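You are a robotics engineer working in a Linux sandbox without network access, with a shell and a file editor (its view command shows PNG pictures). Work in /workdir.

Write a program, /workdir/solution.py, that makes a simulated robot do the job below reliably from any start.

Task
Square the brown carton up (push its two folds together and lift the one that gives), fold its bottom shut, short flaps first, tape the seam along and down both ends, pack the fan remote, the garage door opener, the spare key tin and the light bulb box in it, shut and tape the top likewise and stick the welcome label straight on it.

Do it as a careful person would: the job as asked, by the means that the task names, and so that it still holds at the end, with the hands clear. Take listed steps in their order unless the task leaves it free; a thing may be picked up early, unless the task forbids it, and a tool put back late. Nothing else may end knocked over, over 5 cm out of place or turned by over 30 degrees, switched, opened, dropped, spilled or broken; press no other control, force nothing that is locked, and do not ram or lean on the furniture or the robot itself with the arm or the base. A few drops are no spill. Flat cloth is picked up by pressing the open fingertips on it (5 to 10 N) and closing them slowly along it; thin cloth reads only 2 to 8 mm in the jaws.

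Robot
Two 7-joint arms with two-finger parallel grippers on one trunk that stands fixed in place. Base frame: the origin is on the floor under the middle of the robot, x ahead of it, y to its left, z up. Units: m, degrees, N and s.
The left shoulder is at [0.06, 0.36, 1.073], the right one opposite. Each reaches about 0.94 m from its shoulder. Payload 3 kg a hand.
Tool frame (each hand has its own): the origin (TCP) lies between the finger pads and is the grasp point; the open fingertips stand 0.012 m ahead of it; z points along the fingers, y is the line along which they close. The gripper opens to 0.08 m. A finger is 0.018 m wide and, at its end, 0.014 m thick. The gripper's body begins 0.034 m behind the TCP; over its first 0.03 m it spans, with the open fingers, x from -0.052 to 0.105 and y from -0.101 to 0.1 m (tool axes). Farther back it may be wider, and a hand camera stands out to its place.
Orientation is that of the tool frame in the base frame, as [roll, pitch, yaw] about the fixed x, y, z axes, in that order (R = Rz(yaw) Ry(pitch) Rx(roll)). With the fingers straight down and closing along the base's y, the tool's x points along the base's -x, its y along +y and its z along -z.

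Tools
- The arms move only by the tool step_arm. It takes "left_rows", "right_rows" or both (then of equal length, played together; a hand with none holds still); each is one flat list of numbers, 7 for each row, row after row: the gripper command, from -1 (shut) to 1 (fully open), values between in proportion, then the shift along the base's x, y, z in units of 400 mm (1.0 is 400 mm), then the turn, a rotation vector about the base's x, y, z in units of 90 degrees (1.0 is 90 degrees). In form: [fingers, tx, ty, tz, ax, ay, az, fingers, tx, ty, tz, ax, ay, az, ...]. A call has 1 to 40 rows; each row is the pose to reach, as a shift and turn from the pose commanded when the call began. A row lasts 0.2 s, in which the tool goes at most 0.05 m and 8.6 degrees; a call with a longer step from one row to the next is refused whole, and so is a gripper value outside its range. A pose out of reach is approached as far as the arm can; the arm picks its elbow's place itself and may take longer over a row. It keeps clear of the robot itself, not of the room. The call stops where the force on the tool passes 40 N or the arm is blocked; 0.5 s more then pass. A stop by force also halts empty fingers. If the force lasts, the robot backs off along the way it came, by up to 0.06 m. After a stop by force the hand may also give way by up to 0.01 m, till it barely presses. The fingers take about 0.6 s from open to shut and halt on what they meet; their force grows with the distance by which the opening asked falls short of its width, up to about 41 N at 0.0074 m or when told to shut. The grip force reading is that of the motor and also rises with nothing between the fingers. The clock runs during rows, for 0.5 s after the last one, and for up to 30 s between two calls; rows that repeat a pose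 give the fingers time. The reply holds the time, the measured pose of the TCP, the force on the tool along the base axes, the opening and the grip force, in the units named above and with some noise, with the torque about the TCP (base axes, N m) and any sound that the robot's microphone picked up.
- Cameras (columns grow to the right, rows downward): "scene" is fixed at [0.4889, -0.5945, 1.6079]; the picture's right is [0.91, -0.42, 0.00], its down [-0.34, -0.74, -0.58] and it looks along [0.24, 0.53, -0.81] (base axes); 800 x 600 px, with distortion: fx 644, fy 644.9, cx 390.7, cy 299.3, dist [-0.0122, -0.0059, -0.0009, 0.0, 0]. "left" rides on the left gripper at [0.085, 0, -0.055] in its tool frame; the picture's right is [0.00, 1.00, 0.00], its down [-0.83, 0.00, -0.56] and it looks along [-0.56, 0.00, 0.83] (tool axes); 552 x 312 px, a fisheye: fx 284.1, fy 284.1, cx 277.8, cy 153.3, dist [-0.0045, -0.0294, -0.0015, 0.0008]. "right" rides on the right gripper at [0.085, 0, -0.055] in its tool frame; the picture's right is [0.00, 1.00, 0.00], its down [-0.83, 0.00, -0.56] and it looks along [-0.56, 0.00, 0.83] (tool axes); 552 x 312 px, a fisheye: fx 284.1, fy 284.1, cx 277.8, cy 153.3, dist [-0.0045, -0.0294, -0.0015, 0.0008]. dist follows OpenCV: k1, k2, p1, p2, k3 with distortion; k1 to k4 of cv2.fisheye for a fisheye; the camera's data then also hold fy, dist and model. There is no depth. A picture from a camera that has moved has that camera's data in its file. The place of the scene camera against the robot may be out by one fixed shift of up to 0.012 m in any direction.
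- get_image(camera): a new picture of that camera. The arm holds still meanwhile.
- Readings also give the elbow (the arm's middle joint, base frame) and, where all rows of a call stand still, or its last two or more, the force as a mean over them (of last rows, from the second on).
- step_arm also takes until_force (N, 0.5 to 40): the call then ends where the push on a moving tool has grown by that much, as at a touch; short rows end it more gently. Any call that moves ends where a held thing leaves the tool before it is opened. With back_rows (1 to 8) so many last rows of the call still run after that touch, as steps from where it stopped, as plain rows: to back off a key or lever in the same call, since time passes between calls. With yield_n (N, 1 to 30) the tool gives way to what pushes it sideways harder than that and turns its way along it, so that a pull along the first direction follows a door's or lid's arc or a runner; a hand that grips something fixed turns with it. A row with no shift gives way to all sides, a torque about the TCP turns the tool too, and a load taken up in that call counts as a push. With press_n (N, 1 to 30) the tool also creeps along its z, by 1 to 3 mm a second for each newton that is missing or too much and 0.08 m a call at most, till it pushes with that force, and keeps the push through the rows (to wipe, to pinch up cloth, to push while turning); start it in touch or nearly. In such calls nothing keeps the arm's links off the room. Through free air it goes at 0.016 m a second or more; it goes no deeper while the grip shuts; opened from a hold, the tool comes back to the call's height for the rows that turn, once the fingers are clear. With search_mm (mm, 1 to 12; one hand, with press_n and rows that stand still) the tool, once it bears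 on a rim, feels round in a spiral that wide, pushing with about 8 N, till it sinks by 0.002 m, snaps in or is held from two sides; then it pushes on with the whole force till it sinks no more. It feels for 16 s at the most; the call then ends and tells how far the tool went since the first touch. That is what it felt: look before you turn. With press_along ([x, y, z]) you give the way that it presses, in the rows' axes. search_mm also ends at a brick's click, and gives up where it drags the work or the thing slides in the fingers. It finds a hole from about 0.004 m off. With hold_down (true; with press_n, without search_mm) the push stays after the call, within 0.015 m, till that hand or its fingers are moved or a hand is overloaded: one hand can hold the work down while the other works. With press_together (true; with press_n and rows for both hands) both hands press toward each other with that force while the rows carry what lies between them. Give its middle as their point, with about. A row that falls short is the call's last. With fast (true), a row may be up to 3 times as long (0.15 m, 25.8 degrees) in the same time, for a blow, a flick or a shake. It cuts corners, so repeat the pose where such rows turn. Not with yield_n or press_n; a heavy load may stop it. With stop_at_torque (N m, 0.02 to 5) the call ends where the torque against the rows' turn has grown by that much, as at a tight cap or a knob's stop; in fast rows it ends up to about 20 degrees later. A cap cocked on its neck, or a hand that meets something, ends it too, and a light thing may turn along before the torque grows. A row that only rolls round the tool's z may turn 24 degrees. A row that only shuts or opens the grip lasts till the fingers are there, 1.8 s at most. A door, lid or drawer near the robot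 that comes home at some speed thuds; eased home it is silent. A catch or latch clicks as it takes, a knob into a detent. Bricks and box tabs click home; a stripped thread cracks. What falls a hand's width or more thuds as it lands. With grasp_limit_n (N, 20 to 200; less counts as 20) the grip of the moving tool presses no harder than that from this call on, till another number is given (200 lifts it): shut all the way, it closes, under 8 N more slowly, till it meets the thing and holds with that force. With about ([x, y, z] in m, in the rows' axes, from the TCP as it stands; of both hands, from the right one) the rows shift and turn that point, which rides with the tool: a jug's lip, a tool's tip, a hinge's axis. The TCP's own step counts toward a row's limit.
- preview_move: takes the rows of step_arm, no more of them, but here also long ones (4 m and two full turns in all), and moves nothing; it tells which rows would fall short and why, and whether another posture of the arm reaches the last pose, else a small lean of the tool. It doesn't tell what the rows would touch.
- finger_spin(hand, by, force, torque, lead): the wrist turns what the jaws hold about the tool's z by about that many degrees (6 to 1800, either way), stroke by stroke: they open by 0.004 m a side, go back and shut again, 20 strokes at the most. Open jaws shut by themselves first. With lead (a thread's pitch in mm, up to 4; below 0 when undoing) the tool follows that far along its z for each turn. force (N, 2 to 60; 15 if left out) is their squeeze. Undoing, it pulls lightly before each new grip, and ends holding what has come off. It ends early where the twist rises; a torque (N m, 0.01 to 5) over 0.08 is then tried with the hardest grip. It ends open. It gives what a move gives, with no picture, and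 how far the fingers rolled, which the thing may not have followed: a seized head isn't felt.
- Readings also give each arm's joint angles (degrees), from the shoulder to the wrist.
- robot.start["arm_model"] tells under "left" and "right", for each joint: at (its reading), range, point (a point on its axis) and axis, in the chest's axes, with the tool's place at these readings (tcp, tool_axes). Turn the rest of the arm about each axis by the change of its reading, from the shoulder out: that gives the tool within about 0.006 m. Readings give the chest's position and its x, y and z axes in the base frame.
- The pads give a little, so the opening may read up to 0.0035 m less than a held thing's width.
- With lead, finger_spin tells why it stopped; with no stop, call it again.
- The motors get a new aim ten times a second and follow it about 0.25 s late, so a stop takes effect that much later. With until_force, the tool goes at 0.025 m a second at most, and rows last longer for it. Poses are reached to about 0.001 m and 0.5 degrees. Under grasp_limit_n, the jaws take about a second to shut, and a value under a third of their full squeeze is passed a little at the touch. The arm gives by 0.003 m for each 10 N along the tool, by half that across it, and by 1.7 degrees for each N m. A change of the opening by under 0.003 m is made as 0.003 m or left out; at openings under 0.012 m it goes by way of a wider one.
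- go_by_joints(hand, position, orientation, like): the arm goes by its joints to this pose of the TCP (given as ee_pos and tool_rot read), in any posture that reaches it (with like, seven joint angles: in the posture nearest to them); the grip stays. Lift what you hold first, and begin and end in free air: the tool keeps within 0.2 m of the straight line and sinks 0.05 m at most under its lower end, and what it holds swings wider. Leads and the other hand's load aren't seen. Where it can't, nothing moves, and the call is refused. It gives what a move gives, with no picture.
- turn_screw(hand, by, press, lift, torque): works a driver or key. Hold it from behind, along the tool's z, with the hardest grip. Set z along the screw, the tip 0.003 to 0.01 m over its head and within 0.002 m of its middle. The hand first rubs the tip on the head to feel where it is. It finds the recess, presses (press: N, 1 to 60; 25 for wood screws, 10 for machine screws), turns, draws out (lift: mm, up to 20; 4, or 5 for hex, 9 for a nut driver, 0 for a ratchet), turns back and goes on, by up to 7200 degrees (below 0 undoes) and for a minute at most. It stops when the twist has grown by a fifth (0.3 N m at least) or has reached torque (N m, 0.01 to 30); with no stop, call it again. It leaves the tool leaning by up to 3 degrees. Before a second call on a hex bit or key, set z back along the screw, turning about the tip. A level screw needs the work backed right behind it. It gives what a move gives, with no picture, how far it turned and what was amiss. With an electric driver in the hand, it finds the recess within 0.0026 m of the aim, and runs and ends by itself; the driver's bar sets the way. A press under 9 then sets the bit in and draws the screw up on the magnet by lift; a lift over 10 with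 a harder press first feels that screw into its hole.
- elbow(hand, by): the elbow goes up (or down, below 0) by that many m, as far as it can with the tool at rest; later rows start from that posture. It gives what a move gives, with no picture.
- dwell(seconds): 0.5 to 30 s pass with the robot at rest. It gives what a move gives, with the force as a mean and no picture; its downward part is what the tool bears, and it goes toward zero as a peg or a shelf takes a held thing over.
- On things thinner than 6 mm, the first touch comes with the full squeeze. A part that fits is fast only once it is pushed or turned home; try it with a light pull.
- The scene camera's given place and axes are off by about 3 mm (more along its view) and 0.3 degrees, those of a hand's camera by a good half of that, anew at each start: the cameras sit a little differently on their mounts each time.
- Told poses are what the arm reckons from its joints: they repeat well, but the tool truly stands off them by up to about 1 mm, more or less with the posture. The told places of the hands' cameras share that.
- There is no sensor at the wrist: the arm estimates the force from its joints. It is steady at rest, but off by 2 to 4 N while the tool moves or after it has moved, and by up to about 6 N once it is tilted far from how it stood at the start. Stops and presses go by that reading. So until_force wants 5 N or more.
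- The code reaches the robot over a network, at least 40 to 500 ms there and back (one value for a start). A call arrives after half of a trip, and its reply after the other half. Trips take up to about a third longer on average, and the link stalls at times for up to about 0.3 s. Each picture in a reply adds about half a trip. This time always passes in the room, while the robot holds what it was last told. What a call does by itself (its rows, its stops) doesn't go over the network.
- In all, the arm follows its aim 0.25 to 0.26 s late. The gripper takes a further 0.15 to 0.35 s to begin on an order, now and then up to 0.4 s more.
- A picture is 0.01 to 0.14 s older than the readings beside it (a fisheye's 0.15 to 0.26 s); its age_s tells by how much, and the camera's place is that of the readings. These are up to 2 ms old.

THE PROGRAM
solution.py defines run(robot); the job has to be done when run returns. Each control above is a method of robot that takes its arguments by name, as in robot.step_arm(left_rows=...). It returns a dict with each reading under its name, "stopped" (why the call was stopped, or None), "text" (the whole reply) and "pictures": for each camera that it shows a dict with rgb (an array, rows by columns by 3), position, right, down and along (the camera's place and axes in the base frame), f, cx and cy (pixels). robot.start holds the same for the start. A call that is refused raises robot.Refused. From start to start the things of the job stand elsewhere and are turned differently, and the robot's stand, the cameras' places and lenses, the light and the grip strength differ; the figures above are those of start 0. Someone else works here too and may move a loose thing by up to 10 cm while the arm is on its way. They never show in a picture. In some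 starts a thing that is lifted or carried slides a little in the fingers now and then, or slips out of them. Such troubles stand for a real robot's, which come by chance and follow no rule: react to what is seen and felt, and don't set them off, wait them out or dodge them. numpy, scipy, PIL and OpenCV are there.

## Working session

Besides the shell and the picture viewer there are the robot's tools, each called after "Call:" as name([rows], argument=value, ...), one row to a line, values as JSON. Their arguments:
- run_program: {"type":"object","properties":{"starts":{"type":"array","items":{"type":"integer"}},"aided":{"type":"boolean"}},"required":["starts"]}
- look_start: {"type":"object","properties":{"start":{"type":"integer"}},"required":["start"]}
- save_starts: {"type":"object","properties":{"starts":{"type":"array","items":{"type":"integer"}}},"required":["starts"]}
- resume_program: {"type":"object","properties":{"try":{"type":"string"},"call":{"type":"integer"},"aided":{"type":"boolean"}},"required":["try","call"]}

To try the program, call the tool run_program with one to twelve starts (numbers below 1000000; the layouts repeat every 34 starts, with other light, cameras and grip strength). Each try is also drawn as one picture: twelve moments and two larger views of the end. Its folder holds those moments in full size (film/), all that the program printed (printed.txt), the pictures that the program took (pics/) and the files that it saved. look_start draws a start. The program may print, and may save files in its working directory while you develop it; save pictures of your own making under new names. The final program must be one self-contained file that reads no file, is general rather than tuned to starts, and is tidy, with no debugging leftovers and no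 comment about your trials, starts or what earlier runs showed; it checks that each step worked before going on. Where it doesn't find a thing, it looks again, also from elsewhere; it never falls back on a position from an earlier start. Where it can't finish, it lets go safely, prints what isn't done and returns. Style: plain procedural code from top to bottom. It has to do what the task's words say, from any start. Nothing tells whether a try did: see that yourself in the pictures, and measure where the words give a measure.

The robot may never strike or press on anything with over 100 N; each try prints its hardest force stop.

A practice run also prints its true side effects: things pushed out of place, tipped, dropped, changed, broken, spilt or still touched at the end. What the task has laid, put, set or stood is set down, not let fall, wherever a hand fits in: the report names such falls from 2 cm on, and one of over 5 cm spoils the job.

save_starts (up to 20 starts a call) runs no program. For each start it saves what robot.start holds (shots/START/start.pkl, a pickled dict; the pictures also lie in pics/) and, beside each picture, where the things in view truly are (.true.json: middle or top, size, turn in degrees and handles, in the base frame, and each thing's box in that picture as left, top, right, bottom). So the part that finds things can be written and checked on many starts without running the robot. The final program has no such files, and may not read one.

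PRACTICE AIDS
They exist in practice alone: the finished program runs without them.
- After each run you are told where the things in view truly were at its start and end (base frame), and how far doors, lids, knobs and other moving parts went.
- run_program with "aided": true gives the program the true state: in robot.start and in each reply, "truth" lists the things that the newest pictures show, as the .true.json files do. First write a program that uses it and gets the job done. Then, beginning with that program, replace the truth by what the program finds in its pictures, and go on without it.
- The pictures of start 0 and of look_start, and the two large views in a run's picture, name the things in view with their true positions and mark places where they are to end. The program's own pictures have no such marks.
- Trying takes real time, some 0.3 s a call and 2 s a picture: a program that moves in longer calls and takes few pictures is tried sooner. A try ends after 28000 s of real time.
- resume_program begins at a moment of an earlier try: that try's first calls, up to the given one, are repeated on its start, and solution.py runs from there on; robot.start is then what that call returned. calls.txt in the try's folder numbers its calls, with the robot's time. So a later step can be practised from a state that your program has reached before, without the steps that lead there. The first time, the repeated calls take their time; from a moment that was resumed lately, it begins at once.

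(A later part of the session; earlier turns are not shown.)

```bash
cd /workdir/w; cat p2_vision.py
```

```text
# ---------------------------------------------------------------- colours

# Ranges of log brightness, log red/green and log green/blue, all relative to the table's grey.
TINTS = {
    "grey": ((-0.55, 1.5), (-0.11, 0.11), (-0.12, 0.14)),
    "black": ((-4.0, -0.62), (-0.35, 0.14), (-0.45, 0.14)),
    "slate": ((-0.6, 0.6), (-0.2, -0.02), (-0.3, -0.05)),
    "blue": ((-1.2, 0.3), (-1.2, -0.12), (-1.2, -0.24)),
    "card": ((-2.0, 0.4), (0.105, 0.33), (0.19, 0.55)),
    "tape": ((-1.4, 0.4), (0.24, 0.62), (0.5, 1.1)),
    "red": ((-1.2, 0.5), (0.55, 3.0), (-0.35, 0.35)),
    "yellow": ((-0.8, 0.8), (-0.02, 0.33), (0.55, 3.0)),
}


def grid(*axes):
    return np.stack(np.meshgrid(*axes, indexing="ij"), -1)


def read(view, image, points):
    """An image's values where a view shows these points (rows by columns of them); NaN where it doesn't."""
    pixels = project(view, points).astype(np.float32)
    return cv2.remap(image, pixels[..., 0], pixels[..., 1], cv2.INTER_LINEAR, borderValue=(np.nan,) * 3)


def develop(view):
    """Add to a picture its colours relative to the table, and how well each pixel has each tint."""
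    rgb = cv2.GaussianBlur(view["rgb"].astype(np.float32), (0, 0), 0.7) + 3
    if view["model"] == "fisheye":
        row, column = (np.indices(rgb.shape[:2]) - vec(view["cy"], view["cx"])[:, None, None]) / view["f"]
        fingers = (row > 0.22 + np.maximum(0, abs(column) - 0.48) * 0.7) & (abs(column) > 0.27 + np.maximum(0, row - 0.45))
        rgb[fingers | (np.hypot(row, column) > 0.97)] = np.nan
    table = np.log(read(view, rgb, grid(np.arange(0.5, 0.85, 0.008), np.arange(-0.9, 0.25, 0.008), [TABLE])[:, :, 0]))
    logs = np.log(rgb) - np.median(table[(np.ptp(table, axis=-1) < 0.22) & (table.max(-1) > math.log(60))], 0)
    plain = ((np.ptp(logs, axis=-1) < 0.15) & (logs.max(-1) > -0.4)).astype(np.float32)[..., None]
    light = cv2.GaussianBlur(np.dstack([np.nan_to_num(logs) * plain, plain]), (0, 0), 25)
    logs -= light[..., :3] / (light[..., 3:] + 0.05)
    view["colour"] = np.exp(logs)
    r, g, b = logs.transpose(2, 0, 1)
    view["bright"] = np.clip(g, -0.2, 0.4)
    for name, ranges in TINTS.items():
        view[name] = np.min([np.clip(np.minimum(value - low, high - value) / soft + 0.5, 0, 1) for value, (low, high), soft
                             in zip((np.maximum(np.maximum(r, g), b), r - g, g - b), ranges, (0.12, 0.04, 0.05))], 0)
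    return view


def tinted(view, tints):
    return np.max([view[tint] for tint in tints.split()], 0)


# ---------------------------------------------------------------- matching shapes

def match(view, looks, near, radius):
    """The likeliest few places of a thing, from above: each as its score, x, y and yaw."""
    def square(centre, half):
        span = np.arange(-half, half + 1) * looks.cell
        return grid(centre[0] + span, centre[1] + span, [looks.height])[:, :, 0]

    half = math.ceil(looks.extent / looks.cell)
    kernel, places = square((0, 0), half), square(near, half + round(radius / looks.cell))
    maps = [np.nan_to_num(read(view, tinted(view, tints), places)) for tints, _, _ in looks.patches]
    peaks, distinct = [], []
    for yaw in range(0, 360, 6):
        masks = [test(kernel @ heading(yaw), kernel @ heading(yaw + 90)).astype(np.float32) for _, _, test in looks.patches]
        score = sum(cv2.matchTemplate(tint, mask * weight / mask.sum(), cv2.TM_CCORR)
                    for tint, mask, (_, weight, _) in zip(maps, masks, looks.patches))
        i, j = np.unravel_index(score.argmax(), score.shape)
        peaks.append((score[i, j], *places[i + half, j + half, :2], yaw))
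    for peak in sorted(peaks, reverse=True):
        if all(abs(wrap(peak[3] - other[3], 180)) > 15 or math.dist(peak[1:3], other[1:3]) > 0.015 for other in distinct):
            distinct.append(peak)
    return distinct[:4]


def oblong(length, breadth, along=0.0, across=0.0):
    return lambda u, v: (abs(u - along) < length / 2) & (abs(v - across) < breadth / 2)


def border(length, breadth, gap, thickness):
    return without(*(oblong(length + 2 * d, breadth + 2 * d) for d in (gap + thickness, gap)))


def dots(radius, alongs, across=0.0):
    return lambda u, v: np.min([np.hypot(u - along, v - across) for along in alongs], 0) < radius


def without(whole, part):
    return lambda u, v: whole(u, v) & ~part(u, v)


def outline(parts):
    """Points on the outline of convex plane parts, as blends of all their corners, and its outward normals there."""
    corners = np.vstack(parts).astype(np.float32)
    starts = np.cumsum([0, *map(len, parts)])
    hulls = [a + cv2.convexHull(corners[a:b], returnPoints=False)[:, 0] for a, b in zip(starts, starts[1:])]
    blends, normals = [], []
    for hull in hulls:
        ring = np.append(hull, hull[0])
        way = np.cumsum([0, *np.linalg.norm(np.diff(corners[ring], axis=0), axis=1)])
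        count = max(12, round(way[-1] / 3))
        for k in np.interp((np.arange(count) + 0.5) / count * way[-1], way, range(len(ring))):
            (i, j), share = ring[int(k):int(k) + 2], k % 1
            side = corners[j] - corners[i]
            normal = unit(side)[::-1] * (1, -1)
            outside = (corners[i] + side * share + normal * 2).tolist()
            if all(cv2.pointPolygonTest(corners[other], outside, False) < 0 for other in hulls):
                blends.append(np.bincount((i, j), (1 - share, share), len(corners)))
                normals.append(normal)
    return np.array(blends), np.array(normals)


def edges(view, tints, lines, offsets):
    """The offset at which each line across an outline leaves the tints (or NaN), and whether the line is in view."""
    profile = read(view, tinted(view, tints), lines)
    steps = np.nan_to_num(cv2.filter2D(profile, -1, np.float32([[1] * 6 + [0] + [-1] * 6]) / 6))[:, 6:-6]
    nearest = (steps * (1 - 0.3 * abs(offsets[6:-6]) / offsets[-7])).argmax(1)
    window = nearest[:, None] + np.arange(2, 11)
    slope = np.take_along_axis((np.gradient(read(view, view["colour"], lines), axis=1) ** 2).sum(-1), window, 1) ** 2 + 1e-12
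    edge = (slope * offsets[window]).sum(1) / slope.sum(1)
    return np.where(steps.max(1) > 0.45, edge, np.nan), np.isfinite(profile).all(1)


def fit_outline(view, tints, shape, guess, reaches=(8, 4, 3)):
    """Adjust a shape's parameters till its outline follows the edge of the tints in a view.

    shape gives the corners of its convex parts; reaches are the ranges, in pixels, of the searches for the edge.
    Returns the parameters and the share of the outline that lies on an edge.
    """
    values = vec(*guess)
    axes = frame(np.vstack(shape(*values)).mean(0) - view["position"], view["right"]) / (view["f"], view["f"], 1)

    def seen(parameters):
        rays = [(part - view["position"]) @ np.linalg.inv(axes).T for part in shape(*parameters)]
        return [ray[:, :2] / np.maximum(ray[:, 2:], 0.03) for ray in rays]

    for reach in reaches:
        corners, (blends, normals) = np.vstack(seen(values)), outline(seen(values))
        offsets = np.arange(-reach - 3, reach + 3.1, 0.5)
        lines = (blends @ corners)[:, None] + normals[:, None] * offsets[:, None]
        edge, in_view = edges(view, tints, view["position"] + lines @ axes.T[:2] + axes[:, 2], offsets)
        found = np.isfinite(edge)
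        if found.sum() < 12:
            return values, 0.0
        moves = np.stack([np.vstack(seen(values + step)) - corners for step in np.eye(len(values)) * 1e-4], -1) / 1e-4
        effect = np.einsum("si,sc,cip->sp", normals[found], blends[found], moves, optimize=True)
        effect = np.column_stack([effect, np.ones(len(effect))])        # the last unknown is how far blur swells the outline
        damping, misses = block_diag(0.02 * np.einsum("cip,ciq->pq", moves, moves), 0.05 * len(effect)), edge[found]
        for scale in np.geomspace(reach, reach / 4, 8):
            weighted = effect.T / (1 + (misses / scale) ** 2)
            change = np.linalg.solve(weighted @ effect + damping, weighted @ edge[found])
            misses = edge[found] - effect @ change
        values = values + change[:-1]
    return values, (abs(misses) < 1.6).sum() / max(in_view.sum(), 0.7 * len(in_view))


def placed(x, y, yaw, *parts):
    return [vec(x, y, 0) + np.reshape(part, (-1, 3)) @ rot(UP, yaw).T for part in parts]


def cuboid(length, breadth, low, high, along=0.0, across=0.0):
    return grid((along - length / 2, along + length / 2), (across - breadth / 2, across + breadth / 2), (low, high))


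def disc(radius, height, along, across):
    return [vec(along, across, height) + heading(yaw) * radius for yaw in range(0, 360, 15)]


# ---------------------------------------------------------------- things on the table

FLAT, GUN, LABEL = "flat carton", "tape gun", "welcome label"
TIN, OPENER, REMOTE, BULB = "spare key tin", "garage door opener", "fan remote", "light bulb box"
SIZES = {TIN: vec(0.080, 0.050, 0.024), OPENER: vec(0.070, 0.045, 0.020),
         REMOTE: vec(0.105, 0.040, 0.020), BULB: vec(0.085, 0.038, 0.038)}
LABEL_HEIGHT, LABEL_LENGTH, LABEL_BREADTH = 0.815, 0.114, 0.076


REMOTE_BUTTONS, OPENER_BUTTONS = (-0.018, 0.002, 0.022, 0.042), (-0.015, 0.015)

# To find a thing: patches (tints, weight, region) at a height, within an extent, on cells of some size.
# To place it exactly: parts whose outline is the edge of some tints.
Looks = namedtuple("Looks", "patches height extent cell tints parts")
LOOKS = {
    TIN: Looks([("red", 0.6, border(0.066, 0.034, 0, 0.007)), ("grey", 0.5, oblong(0.06, 0.028)),
                ("red", -0.5, oblong(0.06, 0.028))], 0.764, 0.05, 0.003,
               "grey", [cuboid(0.064, 0.03, 0.764, 0.764)]),
    OPENER: Looks([("black", 0.7, without(oblong(0.068, 0.043), dots(0.014, OPENER_BUTTONS))),
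                   ("black", -0.5, border(0.07, 0.045, 0.006, 0.012)), ("black", -0.7, dots(0.008, OPENER_BUTTONS)),
                   ("grey", 0.3, dots(0.008, OPENER_BUTTONS))], 0.76, 0.07, 0.003,
                  "grey slate", [disc(0.011, 0.761, along, 0) for along in OPENER_BUTTONS]),
    REMOTE: Looks([("slate", 1.0, dots(0.004, REMOTE_BUTTONS, 0.003)),
                   ("slate black", -1.0, without(oblong(0.1, 0.036), dots(0.008, REMOTE_BUTTONS, 0.003))),
                   ("bright", 0.5, oblong(0.1, 0.036)), ("bright", -0.5, border(0.105, 0.04, 0, 0.008))], 0.761, 0.068, 0.002,
                  "slate", [disc(0.0057, 0.761, along, 0.003) for along in REMOTE_BUTTONS]),
    BULB: Looks([("yellow", 1.15, oblong(0.085, 0.04)), ("yellow", -0.7, border(0.085, 0.04, 0.008, 0.012))], 0.762, 0.075, 0.003,
                "yellow", [cuboid(0.085, 0.038, TABLE, 0.778)]),
    LABEL: Looks([("grey", 0.4, oblong(0.096, 0.076, -0.009)), ("blue", 0.5, oblong(0.016, 0.07, 0.048)),
                  ("black slate", 0.4, without(oblong(0.1, 0.112, 0.028), oblong(0.116, 0.082)))], 0.816, 0.1, 0.003,
                 "grey", [cuboid(0.096, LABEL_BREADTH, 0.816, 0.816, -0.0095)]),
    GUN: Looks([("red", 0.5, oblong(0.13, 0.02, -0.087, -0.0175)), ("red", 0.5, dots(0.03, [0.038], 0.0095))], 0.785, 0.16, 0.004,
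               "red", [cuboid(0.13, 0.021, 0.754, 0.784, -0.088, -0.0175), disc(0.037, 0.795, 0.036, 0.0095)]),
    FLAT: Looks([("card", 1.0, oblong(0.38, 0.26)), ("card", -1.0, border(0.38, 0.26, 0.005, 0.02))], 0.75, 0.27, 0.006,
                "card", [cuboid(0.375, 0.263, 0.743, 0.751)]),
}


def locate(view, name, near, radius, raised=0.0):
    """A thing's middle and direction, if a view shows it within a radius of a place and raised so far off the table."""
    looks, finds = LOOKS[name], []
    view = {**view, "position": view["position"] - UP * raised}
    for score, *place in match(view, looks, near, radius):
        (x, y, yaw), quality = fit_outline(view, looks.tints, lambda *at: placed(*at, *looks.parts), place, (5, 3, 3))
        finds.append((score * min(1, quality / 0.8), vec(x, y, 0), heading(yaw)))
    sure, centre, along = max(finds, key=lambda find: find[0])
    dbg('   locate', name, 'sure %.2f' % sure, centre[:2], round(yaw_of(along), 1), err(name, centre, along))
    if name == FLAT:
        slots = [centre - along * 0.03 * way + left_of(along) * np.r_[-0.12:-0.06:0.005, 0.06:0.12:0.005][:, None] for way in (1, -1)]
        darkness = [np.nanmean(read(view, view["colour"], slot[:, None] + along * np.arange(-0.008, 0.009, 0.001)[:, None] + UP * 0.751).min(1))
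                    for slot in slots]
        along = along if darkness[0] < darkness[1] else -along
    return (centre, along) if sure > 0.6 else None


def share(views, tints, points):
    """How much of these points have the tints, in the view that shows it best."""
    return max(np.nan_to_num(read(view, tinted(view, tints), np.reshape(points, (1, -1, 3)))).mean() for view in views)


# ---------------------------------------------------------------- the carton once it is opened

HALF_LENGTH, HALF_WIDTH = 0.11375, 0.0835
FLAP = 0.082
BOTTOM_RIM, TOP_RIM = 0.922, 0.843      # height of the long flaps' creases, with that face up


def box_shape(rim, stage):
    """The standing carton by its place and skew, with its flaps as they are at a stage of shutting it."""
    parts = [cuboid(2 * HALF_LENGTH, 2 * HALF_WIDTH - 0.01, TABLE, rim), cuboid(2 * HALF_LENGTH - 0.01, 2 * HALF_WIDTH, TABLE, rim)]
    for side in (1, -1):
        fold = {"open": 0, "short flaps in": 0, "creased": 40, "shut": 90}[stage]
        parts.append(cuboid(0.216, 0.0035, 0, FLAP) @ rot(X, side * fold).T + (0, side * 0.0815, rim))
        if stage == "open":
            parts.append(cuboid(0.0035, 0.152, rim, rim + FLAP - 0.003, side * 0.112))
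    parts[:2] = [np.vstack(parts[:2])]
    return lambda x, y, yaw, skew: placed(x, y, yaw, *(part + part[..., 1:2] * X * sin(skew) for part in parts))


def tube_shape(x, y, yaw, skew):
    """The opened carton lying on its side, by the middle of the wall that it lies on and the lean of the others."""
    tube = cuboid(2 * HALF_LENGTH, 0.263, 0, 2 * HALF_WIDTH)
    return placed(x, y, yaw, tube * (1, 1, cos(skew)) + tube[..., 2:] * X * sin(skew) + UP * TABLE)


def locate_carton(views, shape, centre, along):
    """The carton's middle, direction and skew, if the views agree on them; the search spreads out from a guess."""
    for dx, dy in sorted(itertools.product((0, -0.055, 0.055, -0.11, 0.11), repeat=2), key=np.linalg.norm):
        guess = centre[0] + dx, centre[1] + dy, yaw_of(along), 0
        best = max((fit_outline(view, "card tape", shape, guess, (24, 16, 10, 5)) for view in views), key=lambda fit: fit[1])[0]
        values, qualities = map(np.array, zip(*(fit_outline(view, "card tape", shape, best) for view in views)))
        dbg('   carton', *values, qualities.round(2))
        if qualities.mean() > 0.65 and np.ptp(values[:, :2], axis=0).max() < 0.02:
            x, y, yaw, skew = values.mean(0)
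            return vec(x, y, 0), heading(yaw), skew
```

```bash
cd /workdir; ls runs | tail -5; ls runs/074_start41 | head -80 | tr '\n' ' '; echo; grep -v '^\s*$' runs/074_start41/printed.txt | cut -c1-200 | sed -n 40,110p
```

```text
072_start30
073_start41
073_start53
074_start41
074_start53
calls.txt film film.png pics printed.txt solution.py state0.pkl state1.pkl state2.pkl state3.pkl state4.pkl state5.pkl v001_left.pkl v002_right.pkl v003_left.pkl v004_left.pkl v005_left.pkl v006_right.pkl v007_right.pkl v008_right.pkl v009_right.pkl v010_right.pkl v011_right.pkl v012_right.pkl v013_left.pkl v014_right.pkl v015_left.pkl v016_left.pkl v017_right.pkl v018_right.pkl v019_right.pkl v020_right.pkl v021_right.pkl v022_right.pkl v023_right.pkl v024_right.pkl v025_right.pkl v026_right.pkl v027_left.pkl v028_right.pkl v029_left.pkl v030_right.pkl v031_left.pkl v032_right.pkl v033_left.pkl v034_right.pkl v035_left.pkl v036_right.pkl v037_right.pkl v038_left.pkl v039_right.pkl v040_left.pkl v041_right.pkl v042_left.pkl v043_left.pkl v044_right.pkl v045_right.pkl v046_left.pkl v047_right.pkl v048_left.pkl v049_right.pkl v050_left.pkl v051_right.pkl v052_right.pkl v053_right.pkl v054_left.pkl v055_right.pkl v056_left.pkl v057_right.pkl v058_right.pkl v059_left.pkl v060_left.pkl v061_right.pkl v062_left.pkl v063_left.pkl v064_right.pkl v065_right.pkl 
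   locate garage door opener sure 0.96 [0.548  0.1629] -149.7 err [-0.  -6.1] 0.3 z0.750 tilt 0
   locate fan remote sure 0.99 [0.5957 0.0581] 22.2 err [-0.3 -4.9] 0.2 z0.750 tilt 0
   locate light bulb box sure 0.95 [0.654  0.1792] -135.1 err [ 0.  -6.8] -0.1 z0.759 tilt 0
  pic 8 right
   locate welcome label sure 1.19 [0.8041 0.1251] 0.3 err [-4.9 -4.9] 0.3
   locate spare key tin sure 0.95 [0.7269 0.0615] -86.1 err [-3.1 -4.5] -0.1 z0.752 tilt 0
   locate garage door opener sure 0.96 [0.5477 0.1626] -149.8 err [-0.3 -6.4] 0.2 z0.750 tilt 0
   locate fan remote sure 1.12 [0.595  0.0583] 22.0 err [-1.  -4.7] 0.0 z0.750 tilt 0
   locate light bulb box sure 0.95 [0.6523 0.1794] -134.8 err [-1.7 -6.6] 0.2 z0.759 tilt 0
MOUNTS [ 0.66  3.73  0.68  0.15 -0.14 -0.09] [ 4.71  3.69 -2.1   0.13  0.03  0.07] 30 [0.13 0.38 0.62]
     welcome label err [-0.6  0.5] 0.1
     spare key tin err [-0.5  0.3] -0.4 z0.752 tilt 0
     garage door opener err [ 0.4 -0.1] 0.2 z0.750 tilt 0
     fan remote err [0.1 0.2] -0.1 z0.750 tilt 0
     light bulb box err [ 0.4 -0.5] -0.6 z0.759 tilt 0
  pic 9 right
===== 1 putting the tape gun aside t53 call 23
  pic 10 right
   locate tape gun sure 0.99 [ 0.6671 -0.4883] 7.1 err [ 3.1 -0.3] 0.1
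  pic 11 right
   locate tape gun sure 0.99 [ 0.6671 -0.4883] 7.1 err [ 3.1 -0.3] 0.1
   STOP stopped in row 13 (right hand): the held thing left the tool; the commanded pose is now the measured one
a move of the right hand ended early (stopped in row 13 (right hand): the held thing left the tool; the commanded pose is now the measured one); trying again
FAILED Failed('a move of the right hand ended early (stopped in row 13 (right hand): the held thing left the tool; the commanded pose is now the measured one)') ['bring_gun:733', 'put_gun:719', 'go:16
 t69 |l [0.42, 0.3, 1.119] F[-1.2, 0.1, -0.4] w0.0799 |r [0.62, -0.817, 0.923] F[-1.0, 0.7, 0.0] w0.0
  q [27, -36, -15, 144, -9, 71, 18] [-28, 41, -14, 82, 11, 58, -45]
  pic 12 right
   locate tape gun sure 0.00 [ 0.5271 -0.6283] -6.0 
  pic 13 left
   locate tape gun sure 0.04 [ 0.7135 -0.0368] -87.8 
  pic 14 right
   locate tape gun sure 0.00 [ 0.704 -0.68 ] 84.0 
  pic 15 left
   locate tape gun sure 0.04 [0.7373 0.0437] 89.9 
  pic 16 left
   locate tape gun sure 0.04 [0.7251 0.0269] 90.7 
  pic 17 right
   locate tape gun sure 0.00 [ 0.34 -0.46] -6.0 
  pic 18 right
   locate tape gun sure 0.99 [ 0.6703 -0.8608] 8.7 err [2.3 1.2] 0.7
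  pic 19 right
   locate tape gun sure 0.99 [ 0.6706 -0.8623] 8.7 err [ 2.6 -0.3] 0.7
  pic 20 right
   locate tape gun sure 0.99 [ 0.6703 -0.8624] 8.7 err [ 2.3 -0.4] 0.7
   STOP stopped in row 11 (right hand): the held thing left the tool; the commanded pose is now the measured one
a move of the right hand ended early (stopped in row 11 (right hand): the held thing left the tool; the commanded pose is now the measured one); trying again
FAILED Failed('a move of the right hand ended early (stopped in row 11 (right hand): the held thing left the tool; the commanded pose is now the measured one)') ['bring_gun:733', 'put_gun:719', 'go:16
 t123 |l [0.421, 0.3, 1.12] F[0.5, 1.5, 0.3] w0.0799 |r [0.623, -0.818, 0.808] F[0.7, 0.7, 0.4] w0.0
  q [29, -36, -17, 144, -10, 71, 19] [-31, 51, -10, 82, 12, 47, -46]
  pic 21 right
   locate tape gun sure 0.99 [ 0.661  -0.8014] 10.2 err [ 2.  -0.4] 0.2
  pic 22 right
   locate tape gun sure 0.98 [ 0.6618 -0.8009] 10.2 err [2.8 0.1] 0.2
  pic 23 right
   locate tape gun sure 0.98 [ 0.6613 -0.801 ] 10.3 err [2.3 0. ] 0.3
  pic 24 right
   locate tape gun sure 0.99 [ 0.6594 -0.8004] 0.4 err [ 2.4 -0.4] 0.4
===== 2 squaring the carton up t155 call 82
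  pic 25 right
   locate flat carton sure 0.95 [ 0.6272 -0.226 ] -88.1 
  pic 26 right
   locate flat carton sure 0.87 [ 0.6012 -0.3796] -90.0 
push -0.016 t194 |l [0.603, -0.173, 0.755] F[-2.7, 13.3, 2.1] w0.04 |r [0.601, -0.524, 0.768] F[-0.2, -12.4, 0.3] w0.0799
push -0.032 t199 |l [0.605, -0.167, 0.754] F[-2.8, 26.8, 6.0] w0.04 |r [0.601, -0.516, 0.778] F[0.4, -30.1, 2.2] w0.0799
gave True t204 |l [0.602, -0.175, 0.754] F[-0.2, 10.4, -0.3] w0.04 |r [0.601, -0.492, 0.862] F[0.0, -7.4, 1.4] w0.0799
100 t210 |l [0.604, -0.121, 0.754] F[-0.3, 13.0, -2.3] w0.04 |r [0.602, -0.341, 0.916] F[0.0, -14.0, 3.0] w0.0799
133 t219 |l [0.601, 0.05, 1.041] F[-1.1, 0.9, 0.5] w0.04 |r [0.601, -0.258, 0.879] F[-1.0, -0.5, 2.2] w0.0799
  pic 27 left
  pic 28 right
   carton [  0.6013  -0.3153 -89.9788  -3.4294] [  0.6013  -0.3126 -90.1487   0.0543] [0.76 0.74]
BOX [ 0.6013 -0.314 ] yaw -90.1 skew -1.7 err [-80.2  -2.7] -0.1 true skew -1.9  bbf=0 btf=0 bw=88.1 lbf=0 lw=91.9 rbf=-0 rtf=-0 rw=91.9
```

```bash
cd /workdir; sed -n 20,60p runs/074_start41/calls.txt | cut -c1-220
```

```text
20 45.2 s step_arm
21 45.4 s get_image
22 52.8 s step_arm
23 53.1 s get_image
24 56.0 s step_arm
25 56.3 s get_image
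26 58.1 s step_arm
27 58.4 s get_image
28 60.9 s step_arm
29 62.4 s step_arm
30 63.8 s step_arm
31 65.3 s step_arm
32 68.9 s step_arm
33 69.8 s step_arm
34 70.8 s step_arm
35 72.2 s step_arm
36 74.7 s step_arm
37 77.6 s step_arm
38 77.9 s get_image
39 81.4 s step_arm
40 81.6 s get_image
41 84.5 s step_arm
42 86.4 s step_arm
43 86.7 s get_image
44 89.5 s step_arm
45 92.0 s step_arm
46 92.3 s get_image
47 95.0 s step_arm
48 95.2 s get_image
49 99.5 s step_arm
50 102.4 s step_arm
51 102.6 s get_image
52 106.6 s step_arm
53 106.8 s get_image
54 109.2 s step_arm
55 109.4 s get_image
56 111.1 s step_arm
57 111.4 s get_image
58 114.7 s step_arm
59 116.5 s step_arm
60 118.0 s step_arm
```

```bash
cd /workdir; grep -v '^\s*$' runs/074_start53/printed.txt | cut -c1-230 | sed -n '/===== 1/,$p' | grep -v '  pic '
```

```text
===== 1 putting the tape gun aside t52 call 23
   locate tape gun sure 0.97 [ 0.6879 -0.5394] -1.3 err [-3.1  0.6] 0.7
   locate tape gun sure 0.97 [ 0.6881 -0.5397] -1.2 err [-2.9  0.3] 0.8
   STOP stopped in row 16 (right hand): the held thing left the tool; the commanded pose is now the measured one
a move of the right hand ended early (stopped in row 16 (right hand): the held thing left the tool; the commanded pose is now the measured one); trying again
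FAILED Failed('a move of the right hand ended early (stopped in row 16 (right hand): the held thing left the tool; the commanded pose is now the measured one)') ['bring_gun:733', 'put_gun:719', 'go:168', 'move:1365', 'move:161', '
 t68 |l [0.42, 0.3, 1.12] F[0.1, -2.0, 0.7] w0.08 |r [0.62, -0.82, 0.807] F[-0.2, 1.1, 2.8] w0.0
  q [34, -37, -21, 144, -13, 72, 22] [-28, 52, -15, 82, 17, 48, -48]
   locate tape gun sure 0.00 [ 0.6761 -0.6797] 78.0 err [ 43.1 148.3] 70.0
   locate tape gun sure 0.04 [0.551  0.1038] -38.4 err [-82.  931.8] -46.4
   locate tape gun sure 0.00 [ 0.668 -0.68 ] 84.0 
   locate tape gun sure 0.03 [0.585  0.0566] 61.7 
   locate tape gun sure 0.04 [0.5964 0.1135] -119.0 
   locate tape gun sure 0.05 [0.6086 0.0267] 145.4 
   locate tape gun sure 0.99 [ 0.631  -0.8267] 8.4 err [-2.   1.3] 0.4
   locate tape gun sure 0.99 [ 0.6312 -0.8255] 8.5 err [-1.8  2.5] 0.5
   locate tape gun sure 0.99 [ 0.6303 -0.8255] 8.4 err [-2.7  2.5] 0.4
   locate tape gun sure 1.00 [ 0.6615 -0.7991] 0.4 err [-3.5  2.9] 0.4
===== 2 squaring the carton up t128 call 67
   locate flat carton sure 0.96 [ 0.6433 -0.2142] -82.3 
   locate flat carton sure 0.95 [ 0.6023 -0.3798] -91.5 
push -0.016 t167 |l [0.609, -0.175, 0.755] F[-1.3, 10.1, 4.4] w0.0401 |r [0.598, -0.524, 0.768] F[0.1, -12.3, -0.6] w0.08
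push -0.032 t173 |l [0.612, -0.168, 0.755] F[-1.4, 23.9, 7.8] w0.0401 |r [0.599, -0.516, 0.777] F[0.4, -27.8, 2.8] w0.08
gave True t177 |l [0.609, -0.176, 0.754] F[-0.4, 7.0, 1.7] w0.0401 |r [0.599, -0.493, 0.861] F[0.6, -6.8, 2.5] w0.08
100 t184 |l [0.612, -0.121, 0.753] F[-0.4, 12.1, -0.7] w0.0399 |r [0.604, -0.341, 0.917] F[-1.4, -14.7, 6.9] w0.08
133 t192 |l [0.614, 0.049, 1.039] F[0.0, -1.4, 0.2] w0.0399 |r [0.605, -0.259, 0.879] F[-0.7, 1.0, 2.9] w0.0798
   carton [  0.6084  -0.317  -90.5864  -4.1034] [  0.6046  -0.3121 -90.7447   0.5601] [0.83 0.81]
BOX [ 0.6065 -0.3146] yaw -90.7 skew -1.8 err [80.   0.7] 0.3 true skew -1.9  bbf=0 btf=0 bw=88.1 lbf=0 lw=91.9 rbf=-0 rtf=-0 rw=91.9
===== 3 shutting and taping the bottom t210 call 100
   err [ 0.  1. -1.] [ 0. -0.  0.]  q [42, 44, -6, 100, 124, 57, -4] [0, 47, -37, 107, 82, 111, -12]
   err [2. 5. 1.] [-0. -5.  0.]  q [43, 46, -5, 96, 124, 54, -2] [3, 44, -37, 111, 82, 107, -12]
   err [2. 5. 1.] [ 0. -5.  1.]  q [33, 59, -2, 71, 97, 71, 107] [-3, 59, -35, 79, 77, 127, 87]
   err [3. 6. 1.] [-0. -5.  1.]  q [33, 60, -2, 70, 97, 71, 106] [-3, 60, -35, 79, 77, 126, 86]
   err [-0.  0.  0.] [-0.  0.  0.]  q [35, 41, -6, 89, 97, 65, 73] [-4, 49, -39, 84, 75, 123, 56]
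   carton [  0.6003  -0.3206 -90.0357  -0.4253] [  0.5959  -0.3197 -89.6061   1.9828] [0.91 0.84]
BOX [ 0.5981 -0.3201] yaw -89.8 skew 0.8 err [-1.4  0. ] 0.2 true skew 0.8  bbf=0 fbf=0.1 lbf=0 ltf=0 lw=89.2 rbf=-0 rtf=-0 rw=89.2
short t252 |l [0.606, -0.237, 0.906] F[0.1, -5.1, 6.8] w0.0
short t263 |r [0.61, -0.404, 0.906] F[0.3, 4.8, 12.2] w0.0
   carton [  0.5998  -0.3217 -90.5273   0.6937] [  0.5955  -0.3205 -90.2869   2.2979] [0.9  0.86]
BOX [ 0.5976 -0.3211] yaw -90.4 skew 1.5 err [-0.8  0.4] 0.6 true skew 1.5  bbf=0 bw=91.5 fbf=0.1 lbf=90.6 ltf=0 lw=88.5 rbf=91 rtf=-0 rw=88.5
pinch t279 |r [0.516, -0.321, 0.988] F[0.4, 0.8, 1.1] w0.0032
   carton [ 0.6059 -0.2392  0.1437  2.7532] [ 0.6017 -0.2398 -0.3945  1.9306] [0.89 0.86]
BOX [ 0.6038 -0.2395] yaw -0.1 skew 2.3 err [-1.6  0. ] -0.1 true skew 2.4  bbf=0 bw=92.4 fbf=-0.4 lbf=90.5 lw=87.6 rbf=90.9
pinch t300 |l [0.507, -0.158, 0.991] F[-4.3, -0.4, 3.0] w0.0029
pinch t317 |l [0.507, -0.321, 0.991] F[-3.8, 0.5, 2.6] w0.0032
   carton [ 0.605  -0.2379  0.232   3.0569] [ 0.6002 -0.2377 -0.0855  1.9764] [0.9 0.9]
BOX [ 0.6026 -0.2378] yaw 0.1 skew 2.5 err [-1.8  0.7] 0.1 true skew 2.4  bbf=40.3 bw=92.4 fbf=40.4 lbf=90.3 lw=87.6 rbf=90.8
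   locate tape gun sure 1.00 [ 0.6621 -0.7998] 0.3 err [-2.9  2.2] 0.3
  q [21, -35, -10, 144, -6, 71, 15] [-31, 35, -2, 91, 70, 116, 48]
shut t380 |l [0.541, -0.239, 0.938] F[-1.7, -0.9, 20.4] w0.0281
  q [59, 42, -3, 82, -41, 48, -89] [-12, 44, 7, 80, 82, 94, 56]
feel -0.0002 t387 |l [0.541, -0.239, 0.938] F[-2.6, 0.1, 20.5] w0.0281 |r [0.76, -0.238, 1.052] F[4.1, -0.7, -4.3] w0.0221
run t389 |r [0.754, -0.238, 1.086] F[5.1, 0.0, -4.8] w0.0223
run t392 |r [0.737, -0.237, 1.116] F[3.5, -0.6, 0.5] w0.0221
feel -0.0026 t396 |l [0.541, -0.239, 0.938] F[-2.0, -0.2, 20.0] w0.0281 |r [0.736, -0.237, 1.116] F[3.3, -1.3, 3.6] w0.0218
run t398 |r [0.7, -0.238, 1.114] F[2.2, -0.4, 6.2] w0.0218
held t408 |l [0.573, -0.168, 0.938] F[-5.7, -0.1, 25.5] w0.0399
  q [36, 33, 9, 99, 44, 30, -83] [-15, 27, 8, 99, 83, 95, 55]
run t417 |r [0.394, -0.238, 1.08] F[1.0, -2.0, 0.6] w0.0235
  q [36, 33, 9, 99, 44, 30, -83] [-20, -16, 3, 158, 77, 101, -8]
run t422 |r [0.335, -0.238, 1.027] F[1.0, -0.4, 3.4] w0.0254
  q [36, 33, 9, 99, 44, 30, -83] [-20, -16, 0, 167, 73, 100, -33]
feel -0.0332 t426 |l [0.573, -0.168, 0.938] F[-5.2, -0.7, 24.3] w0.0399 |r [0.369, -0.237, 1.026] F[0.3, -0.4, 2.5] w0.0254
FAILED Failed("the tape gun's roller doesn't meet the carton") ['shut_bottom:1311', 'tape:1298', 'tape_seam:1034', 'feel:1007', 'need:29']
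 t426 |l [0.573, -0.168, 0.938] F[-5.2, -0.7, 24.3] w0.0399 |r [0.369, -0.237, 1.026] F[0.3, -0.4, 2.5] w0.0254
  q [36, 33, 9, 99, 44, 30, -83] [-19, -11, 1, 162, 75, 99, -33]
   STOP stopped in row 2 (right hand): the force on the tool changed by as much as was asked; the commanded pose now lies on the row's line, as far along as t
Stopped: the tape gun's roller doesn't meet the carton. Not done: shutting and taping the bottom, packing the spare key tin, packing the garage door opener, packing the fan remote, packing the light bulb box, shutting and taping t
```

```bash
cd /workdir; grep -v '^\s*$' runs/074_start41/printed.txt | cut -c1-230 | sed -n '/===== 3/,$p' | grep -v '  pic '
```

```text
===== 3 shutting and taping the bottom t236 call 115
   err [0. 0. 0.] [1. 0. 0.]  q [34, 43, 3, 101, 122, 53, -7] [-7, 44, -29, 108, 77, 106, -11]
   err [ 1.  6. -1.] [-0. -6.  1.]  q [36, 46, 4, 96, 123, 50, -6] [-4, 41, -28, 112, 78, 103, -11]
   err [ 2.  6. -1.] [-0. -6.  1.]  q [28, 59, 6, 72, 92, 66, 106] [-7, 58, -28, 78, 72, 123, 88]
   err [2. 5. 0.] [-0. -6.  1.]  q [29, 60, 5, 71, 93, 68, 105] [-8, 58, -28, 78, 72, 123, 88]
   err [-0.  0. -1.] [ 0. -0. -0.]  q [28, 41, 4, 90, 94, 60, 72] [-9, 47, -31, 83, 71, 121, 57]
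   carton [  0.5988  -0.3204 -90.3343  -2.087 ] [  0.5994  -0.3201 -90.0562   0.0006] [0.94 0.82]
BOX [ 0.5991 -0.3203] yaw -90.2 skew -1.0 err [ 0.6 -0.6] -0.2 true skew -0.9  bbf=0 fbf=0.1 lbf=0 ltf=0 lw=90.9 rbf=-0 rtf=-0 rw=90.9
short t278 |l [0.608, -0.237, 0.907] F[0.2, -2.8, 6.0] w0.0
short t289 |r [0.609, -0.404, 0.906] F[-0.5, 4.3, 7.2] w0.0
   carton [  0.5979  -0.3218 -90.7786  -0.1987] [  0.5982  -0.3216 -90.2212   1.0368] [0.91 0.92]
BOX [ 0.5981 -0.3217] yaw -90.5 skew 0.4 err [0.6 0.4] 0.5 true skew 0.5  bbf=0 bw=90.5 fbf=0.1 lbf=90.5 ltf=0 lw=89.5 rbf=90.4 rtf=-0 rw=89.5
pinch t306 |r [0.516, -0.322, 0.987] F[0.5, 1.3, 0.6] w0.003
   carton [ 0.6064 -0.2405 -0.1376  2.5765] [ 0.6064 -0.2417 -0.0774  2.1563] [0.89 0.84]
BOX [ 0.6064 -0.2411] yaw -0.1 skew 2.4 err [-0.   0.4] -0.1 true skew 2.4  bbf=0 bw=92.4 fbf=-0.4 lbf=90.5 lw=87.6 rbf=90.4
pinch t328 |l [0.511, -0.16, 0.991] F[-0.2, 2.7, 4.0] w0.0033
pinch t345 |l [0.509, -0.323, 0.991] F[-0.3, 2.3, 5.0] w0.003
   carton [ 0.6055 -0.2405  0.0979  2.8747] [ 0.6055 -0.2417 -0.0088  1.9656] [0.91 0.9 ]
BOX [ 0.6055 -0.2411] yaw 0.0 skew 2.4 err [ 0.2 -0.6] 0.0 true skew 2.3  bbf=40.4 bw=92.3 fbf=40.6 lbf=90.3 lw=87.7 rbf=90.2
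   locate tape gun sure 1.00 [ 0.6592 -0.8005] 0.4 err [ 2.2 -0.5] 0.4
  q [21, -35, -10, 144, -6, 71, 15] [-38, 36, 7, 90, 66, 113, 50]
shut t411 |l [0.544, -0.243, 0.938] F[-3.8, 3.1, 21.3] w0.0281
  q [59, 42, -4, 81, -41, 48, -89] [-19, 45, 17, 80, 76, 90, 57]
feel -0.0019 t417 |l [0.544, -0.242, 0.938] F[-1.7, 2.2, 20.0] w0.0281 |r [0.758, -0.241, 1.052] F[5.7, -0.1, -5.9] w0.0218
run t420 |r [0.756, -0.241, 1.086] F[5.4, 1.2, -6.8] w0.0222
run t423 |r [0.737, -0.241, 1.114] F[-0.8, 1.2, -3.3] w0.0218
feel -0.0042 t427 |l [0.544, -0.242, 0.938] F[-1.6, 2.1, 19.8] w0.0281 |r [0.737, -0.24, 1.114] F[0.3, -0.4, 3.2] w0.0218
run t429 |r [0.701, -0.24, 1.114] F[1.7, 1.0, 11.3] w0.0218
held t439 |l [0.575, -0.171, 0.938] F[-4.2, 2.5, 25.6] w0.04
  q [36, 34, 9, 98, 44, 31, -83] [-24, 28, 18, 99, 79, 91, 56]
run t448 |r [0.395, -0.241, 1.079] F[0.6, -0.1, -1.5] w0.0226
  q [36, 34, 9, 98, 44, 31, -83] [-30, -16, 12, 157, 78, 104, -9]
run t452 |r [0.337, -0.241, 1.025] F[-0.7, 0.0, -7.1] w0.0218
  q [36, 34, 9, 98, 44, 31, -83] [-32, -16, 12, 166, 73, 102, -33]
feel -0.0029 t456 |l [0.576, -0.171, 0.938] F[-4.1, 2.2, 23.6] w0.04 |r [0.346, -0.241, 1.024] F[-6.1, 1.3, -7.0] w0.0218
run t460 |r [0.348, -0.242, 0.985] F[-5.2, 2.5, -5.3] w0.0222
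  q [36, 34, 9, 98, 44, 30, -83] [-31, -5, 12, 163, 73, 98, -39]
run t463 |r [0.375, -0.242, 1.011] F[-3.1, 1.5, -5.2] w0.0222
run t465 |r [0.396, -0.241, 1.025] F[-5.1, 0.8, -5.0] w0.0222
  q [36, 30, 8, 98, 41, 35, -78] [-20, 11, 3, 105, -1, 64, -17]
   carton [ 0.6069 -0.2354 -1.8311 -0.2115] [ 0.6072 -0.2335 -2.0251 -0.8023] [0.87 0.89]
BOX [ 0.607  -0.2344] yaw -1.9 skew -0.5 err [1.1 0.1] 0.1 true skew -0.6  bbf=90.4 bw=89.4 fbf=90.3 lbf=91.9 lw=90.6 rbf=91.4
tape share 1.0
   err [ 0. -1. -0.] [ 0. -0. -1.]  q [36, 36, -3, 115, 132, 68, -58] [-26, 30, 2, 128, 81, 90, -58]
   err [ 2.  6. -1.] [-0. -6.  1.]  q [38, 38, -3, 111, 134, 66, -57] [-25, 28, 4, 131, 85, 87, -58]
   err [ 2.  4. -1.] [-0. -8.  1.]  q [41, 73, 0, 43, 92, 51, 78] [-28, 47, -5, 86, 60, 103, 48]
   err [ 2.  5. -1.] [ 0. -7.  1.]  q [41, 75, 0, 42, 92, 51, 77] [-27, 48, -5, 86, 60, 103, 48]
   err [ 0.  0. -0.] [-0.  0.  0.]  q [39, 54, -1, 66, 94, 54, 73] [-31, 45, -6, 79, 58, 111, 54]
   err [-0.  1.  0.] [ 0. -0.  0.]  q [45, 54, 0, 82, 139, 54, -63] [-42, 43, 3, 105, 69, 101, -59]
   err [4. 5. 0.] [-2. -7.  0.]  q [46, 58, 0, 74, 139, 51, -62] [-41, 40, 4, 109, 71, 98, -61]
   err [ 2.  5. -2.] [-1. -7.  1.]  q [41, 79, 3, 41, 94, 47, 62] [-31, 52, -1, 88, 59, 96, 34]
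   err [ 3.  4. -0.] [-1. -8.  2.]  q [41, 81, 3, 38, 94, 47, 63] [-31, 53, -1, 88, 59, 96, 34]
   err [ 0. -1. -0.] [-1. -0.  1.]  q [38, 58, 2, 68, 99, 50, 55] [-34, 48, -2, 84, 57, 104, 39]
===== 4 packing the spare key tin t520 call 216
   carton [ 0.5991 -0.3999 -1.8225  1.2647] [ 0.5993 -0.4021 -2.0153 -0.0145] [0.95 0.94]
BOX [ 0.5992 -0.401 ] yaw -1.9 skew 0.6 err [-0.5 -0.5] 0.1 true skew 0.6  btf=0.9 bw=89.4 ftf=0.6 rtf=0.8
   locate spare key tin sure 0.96 [0.7287 0.067 ] -86.2 err [-1.3  1. ] -0.2 z0.752 tilt 0
   locate spare key tin sure 0.99 [0.7072 0.0485] -86.2 err [0.2 0.5] -0.2 z0.752 tilt 0
grip t560 |r [0.708, 0.027, 0.758] F[-0.5, 0.7, -0.7] w0.0496
   locate spare key tin sure 1.05 [ 0.6021 -0.1993] -0.2 err [2.1 0.7] -0.2 z0.752 tilt 0
grip t578 |r [0.578, -0.199, 0.766] F[0.0, 0.8, 1.4] w0.0496
low t588 |r [0.599, -0.417, 0.796] F[-0.4, 0.3, -0.9] w0.0496
in t589 |r [0.599, -0.417, 0.782] F[0.2, 2.1, -0.6] w0.0496
   locate spare key tin sure 1.00 [ 0.5997 -0.4388] 88.2 err [1.7 1.2] 0.2 z0.756 tilt 0
===== 5 packing the garage door opener t598 call 249
   carton [ 0.5993 -0.4017 -1.6468  1.3571] [ 0.5995 -0.4024 -1.8951 -0.0971] [0.92 0.93]
BOX [ 0.5994 -0.402 ] yaw -1.8 skew 0.6 err [-0.3 -0.4] 0.2 true skew 0.6  btf=-0.9 bw=89.4 ftf=-1.5 rtf=0.8
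   locate garage door opener sure 0.97 [0.5477 0.1686] -149.8 err [-0.3 -0.4] 0.2 z0.750 tilt 0
grip t615 |l [0.548, 0.169, 0.757] F[-1.7, 1.2, 0.9] w0.0444
   locate garage door opener sure 0.96 [ 0.6014 -0.1989] 180.0 err [1.4 1.1] -0.0 z0.750 tilt 0
grip t638 |r [0.572, -0.199, 0.762] F[-0.6, 1.2, -0.9] w0.0
the garage door opener isn't in the fingers; trying again
FAILED Failed("the garage door opener isn't in the fingers") ['pack:1225', 'put_in_carton:1195', 'grip_item:1158', 'need:29']
 t638 |l [0.419, 0.299, 1.12] F[-0.1, 0.6, -1.2] w0.0799 |r [0.572, -0.199, 0.762] F[-0.6, 1.2, -0.9] w0.0
  q [42, -39, -27, 144, -17, 73, 26] [17, 34, 0, 121, 5, 36, 13]
   carton [ 0.5996 -0.4018 -1.6849  1.2669] [ 0.5998 -0.4022 -1.9069 -0.1259] [0.93 0.94]
BOX [ 0.5997 -0.402 ] yaw -1.8 skew 0.6 err [-0.  -0.4] 0.2 true skew 0.6  btf=-0.9 bw=89.4 ftf=-1.5 rtf=0.8
   locate garage door opener sure 0.15 [ 0.6003 -0.4303] -116.2 err [ -24.7 -280.3] 63.8 z0.750 tilt 0
   locate garage door opener sure 0.15 [ 0.6003 -0.4303] -116.2 err [ -24.7 -280.3] 63.8 z0.750 tilt 0
   locate garage door opener sure 0.96 [ 0.6265 -0.1502] -179.3 err [ 1.5 -0.2] 0.7 z0.750 tilt 0
   locate garage door opener sure 0.96 [ 0.6252 -0.1496] -179.7 err [0.2 0.4] 0.3 z0.750 tilt 0
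grip t681 |r [0.595, -0.15, 0.762] F[0.7, 0.7, 1.5] w0.044
low t690 |r [0.6, -0.385, 0.796] F[-0.5, -0.1, -0.5] w0.044
in t692 |r [0.6, -0.385, 0.781] F[0.4, 0.2, 0.9] w0.044
   locate garage door opener sure 0.00 [ 0.6158 -0.3686] -167.8 err [ 14.8 -12.6] -75.8 z0.754 tilt 0
   locate garage door opener sure 0.00 [ 0.6158 -0.3686] -167.8 err [ 14.8 -12.6] -75.8 z0.754 tilt 0
the garage door opener isn't in the carton; trying again
FAILED Failed("the garage door opener isn't in the carton") ['pack:1226', 'need:29']
 t701 |l [0.42, 0.3, 1.12] F[-1.2, 0.4, 0.9] w0.0799 |r [0.616, -0.402, 1.031] F[1.3, 1.6, 1.4] w0.0799
  q [43, -40, -28, 144, -18, 73, 26] [15, 24, -22, 91, 5, 96, -8]
   carton [ 0.5997 -0.4012 -1.504   1.3489] [ 0.5999 -0.4011 -1.6913 -0.0523] [0.92 0.92]
BOX [ 0.5998 -0.4011] yaw -1.6 skew 0.6 err [0.1 0.5] 0.4 true skew 0.6  btf=-1.5 bw=89.4 ftf=-1.5 rtf=0.8
   locate garage door opener sure 0.31 [ 0.6011 -0.3564] -89.4 err [ 0.1 -0.4] 2.6 z0.754 tilt 0
   locate garage door opener sure 0.31 [ 0.6011 -0.3564] -89.4 err [ 0.1 -0.4] 2.6 z0.754 tilt 0
   locate garage door opener sure 0.00 [ 0.5952 -0.2816] -6.0 err [-5.8 74.4] 86.0 z0.754 tilt 0
   locate garage door opener sure 0.33 [0.7988 0.1461] -90.5 err [197.8 502.1] 1.5 z0.754 tilt 0
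   locate garage door opener sure 0.31 [ 0.6187 -0.3698] -171.7 err [ 17.7 -13.8] -79.7 z0.754 tilt 0
   locate garage door opener sure 0.00 [0.853 0.044] 180.0 err [252. 400.] -88.0 z0.754 tilt 0
   locate garage door opener sure 0.20 [0.806  0.1075] -16.3 err [205.  463.5] 75.7 z0.754 tilt 0
   locate garage door opener sure 0.23 [ 0.6009 -0.3864] -98.7 err [ -0.1 -30.4] -6.7 z0.754 tilt 0
   locate garage door opener sure 0.00 [ 0.837 -0.855] -48.0 err [ 236. -499.] 44.0 z0.754 tilt 0
FAILED Failed("the garage door opener can't be found") ['<lambda>:1334', 'attempt:593', 'pack:1219', 'see:672', 'search:635']
 t749 |l [0.419, 0.3, 1.12] F[-0.2, 0.0, -0.8] w0.0799 |r [0.57, -0.666, 1.109] F[0.6, 0.9, 0.2] w0.0799
  q [49, -42, -32, 144, -22, 75, 29] [-2, 17, -33, 91, 8, 86, -6]
Stopped: the garage door opener can't be found. Not done: packing the garage door opener, packing the fan remote, packing the light bulb box, shutting and taping the top, sticking the label on, putting the tape gun back.
```

```bash
cd /workdir; grep -l "left the tool" runs/*/printed.txt; for r in 073_start41 073_start53; do echo "## $r"; grep -v '^\s*$' runs/$r/printed.txt | cut -c1-200 | sed -n '/===== 1/,/===== 2/p' | grep -v '  pic '; done; grep -A12 "^def put_gun" runs/073_start41/solution.py; grep -A14 "^def take_gun" runs/073_start41/solution.py
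```

```text
runs/074_start41/printed.txt
runs/074_start53/printed.txt
## 073_start41
===== 1 putting the tape gun aside t15 call 8
   locate tape gun sure 0.99 [ 0.6593 -0.4933] 7.1 err [-4.7 -5.3] 0.1
   locate tape gun sure 0.97 [ 0.6589 -0.493 ] 7.1 err [-5.1 -5. ] 0.1
   locate tape gun sure 0.59 [ 0.6724 -0.4925] 6.8 err [ 8.4 -4.5] -0.2
the tape gun isn't under the hand; trying again
FAILED Failed("the tape gun isn't under the hand") ['bring_gun:697', 'take_gun:672', 'need:28']
 t23 |l [0.42, 0.3, 1.12] F[-1.4, 0.6, -1.1] w0.0799 |r [0.621, -0.515, 0.918] F[0.1, 0.4, -0.4] w0.0799
  q [6, -35, 3, 145, 2, 70, 8] [-8, 18, -8, 120, 3, 43, -24]
   locate tape gun sure 0.98 [ 0.6598 -0.493 ] 7.2 err [-4.2 -5. ] 0.2
   locate tape gun sure 0.97 [ 0.6587 -0.4927] 7.0 err [-5.3 -4.7] 0.0
   locate tape gun sure 0.57 [ 0.6725 -0.4921] 6.9 err [ 8.5 -4.1] -0.1
the tape gun isn't under the hand; trying again
FAILED Failed("the tape gun isn't under the hand") ['bring_gun:697', 'take_gun:672', 'need:28']
 t36 |l [0.42, 0.3, 1.12] F[0.0, 0.9, -1.8] w0.0799 |r [0.622, -0.515, 0.919] F[-0.2, 0.1, 0.8] w0.0799
  q [6, -35, 3, 145, 2, 70, 8] [-8, 17, -7, 120, 3, 43, -25]
   locate tape gun sure 0.98 [ 0.6594 -0.493 ] 7.0 err [-4.6 -5. ] 0.0
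   locate tape gun sure 0.98 [ 0.6591 -0.493 ] 7.1 err [-4.9 -5. ] 0.1
   locate tape gun sure 0.57 [ 0.6729 -0.4922] 6.8 err [ 8.9 -4.2] -0.2
FAILED Failed("the tape gun isn't under the hand") ['<lambda>:1294', 'attempt:585', 'bring_gun:697', 'take_gun:672', 'need:28']
 t49 |l [0.42, 0.3, 1.12] F[0.0, 1.0, -1.1] w0.0799 |r [0.622, -0.516, 0.919] F[-0.8, 1.0, 1.6] w0.0799
  q [6, -35, 3, 145, 2, 70, 8] [-9, 18, -7, 120, 3, 43, -25]
Stopped: the tape gun isn't under the hand. Not done: putting the tape gun aside, squaring the carton up, shutting and taping the bottom, packing the spare key tin, packing the garage door opener, pac
## 073_start53
===== 1 putting the tape gun aside t14 call 8
   locate tape gun sure 0.98 [ 0.6829 -0.5397] -1.1 err [-8.1  0.3] 0.9
   locate tape gun sure 0.97 [ 0.6823 -0.5394] -1.0 err [-8.7  0.6] 1.0
   locate tape gun sure 0.88 [ 0.6806 -0.5397] -1.7 err [-10.4   0.3] 0.3
   locate tape gun sure 0.99 [ 0.6603 -0.7974] 0.3 err [-9.7  3.6] 0.3
===== 2 squaring the carton up t40 call 23
def put_gun(centre, nose):
    p, R = gun_grip(centre, nose)
    go("right", (at_height(S.aim["right"][0], 0.95),), (at_height(p, 0.95), R), (p + UP * 0.012, R))
    go("right", (p,), step=0.004, hold=1)
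    jaws("right", 0.06)
    shift("right", UP * 0.1)
    S.places[GUN] = centre, nose


def bring_gun(centre, nose):
    """See to it that the tape gun lies at a place."""
    for _ in range(3):
        here, along = see(GUN, 0.33)
def take_gun():
    """Grip the tape gun by its handle from above and lift it."""
    p, R = gun_grip(*see(GUN, 0.33))
    reach("right", p + UP * 0.15, R, opening=0.08)
    place = locate(look("right"), GUN, S.places[GUN][0], 0.12)
    need(place, "the tape gun isn't under the hand")
    p, R = gun_grip(*place)
    go("right", (p + UP * 0.06, R, 0.06), (p, R), step=0.02)
    jaws("right", 0)
    need(0.018 < width("right") < 0.026, "the tape gun's handle isn't in the fingers")
    S.places[GUN] = place
    S.gun_home = S.gun_home or place
    shift("right", UP * 0.06, step=0.015)
```

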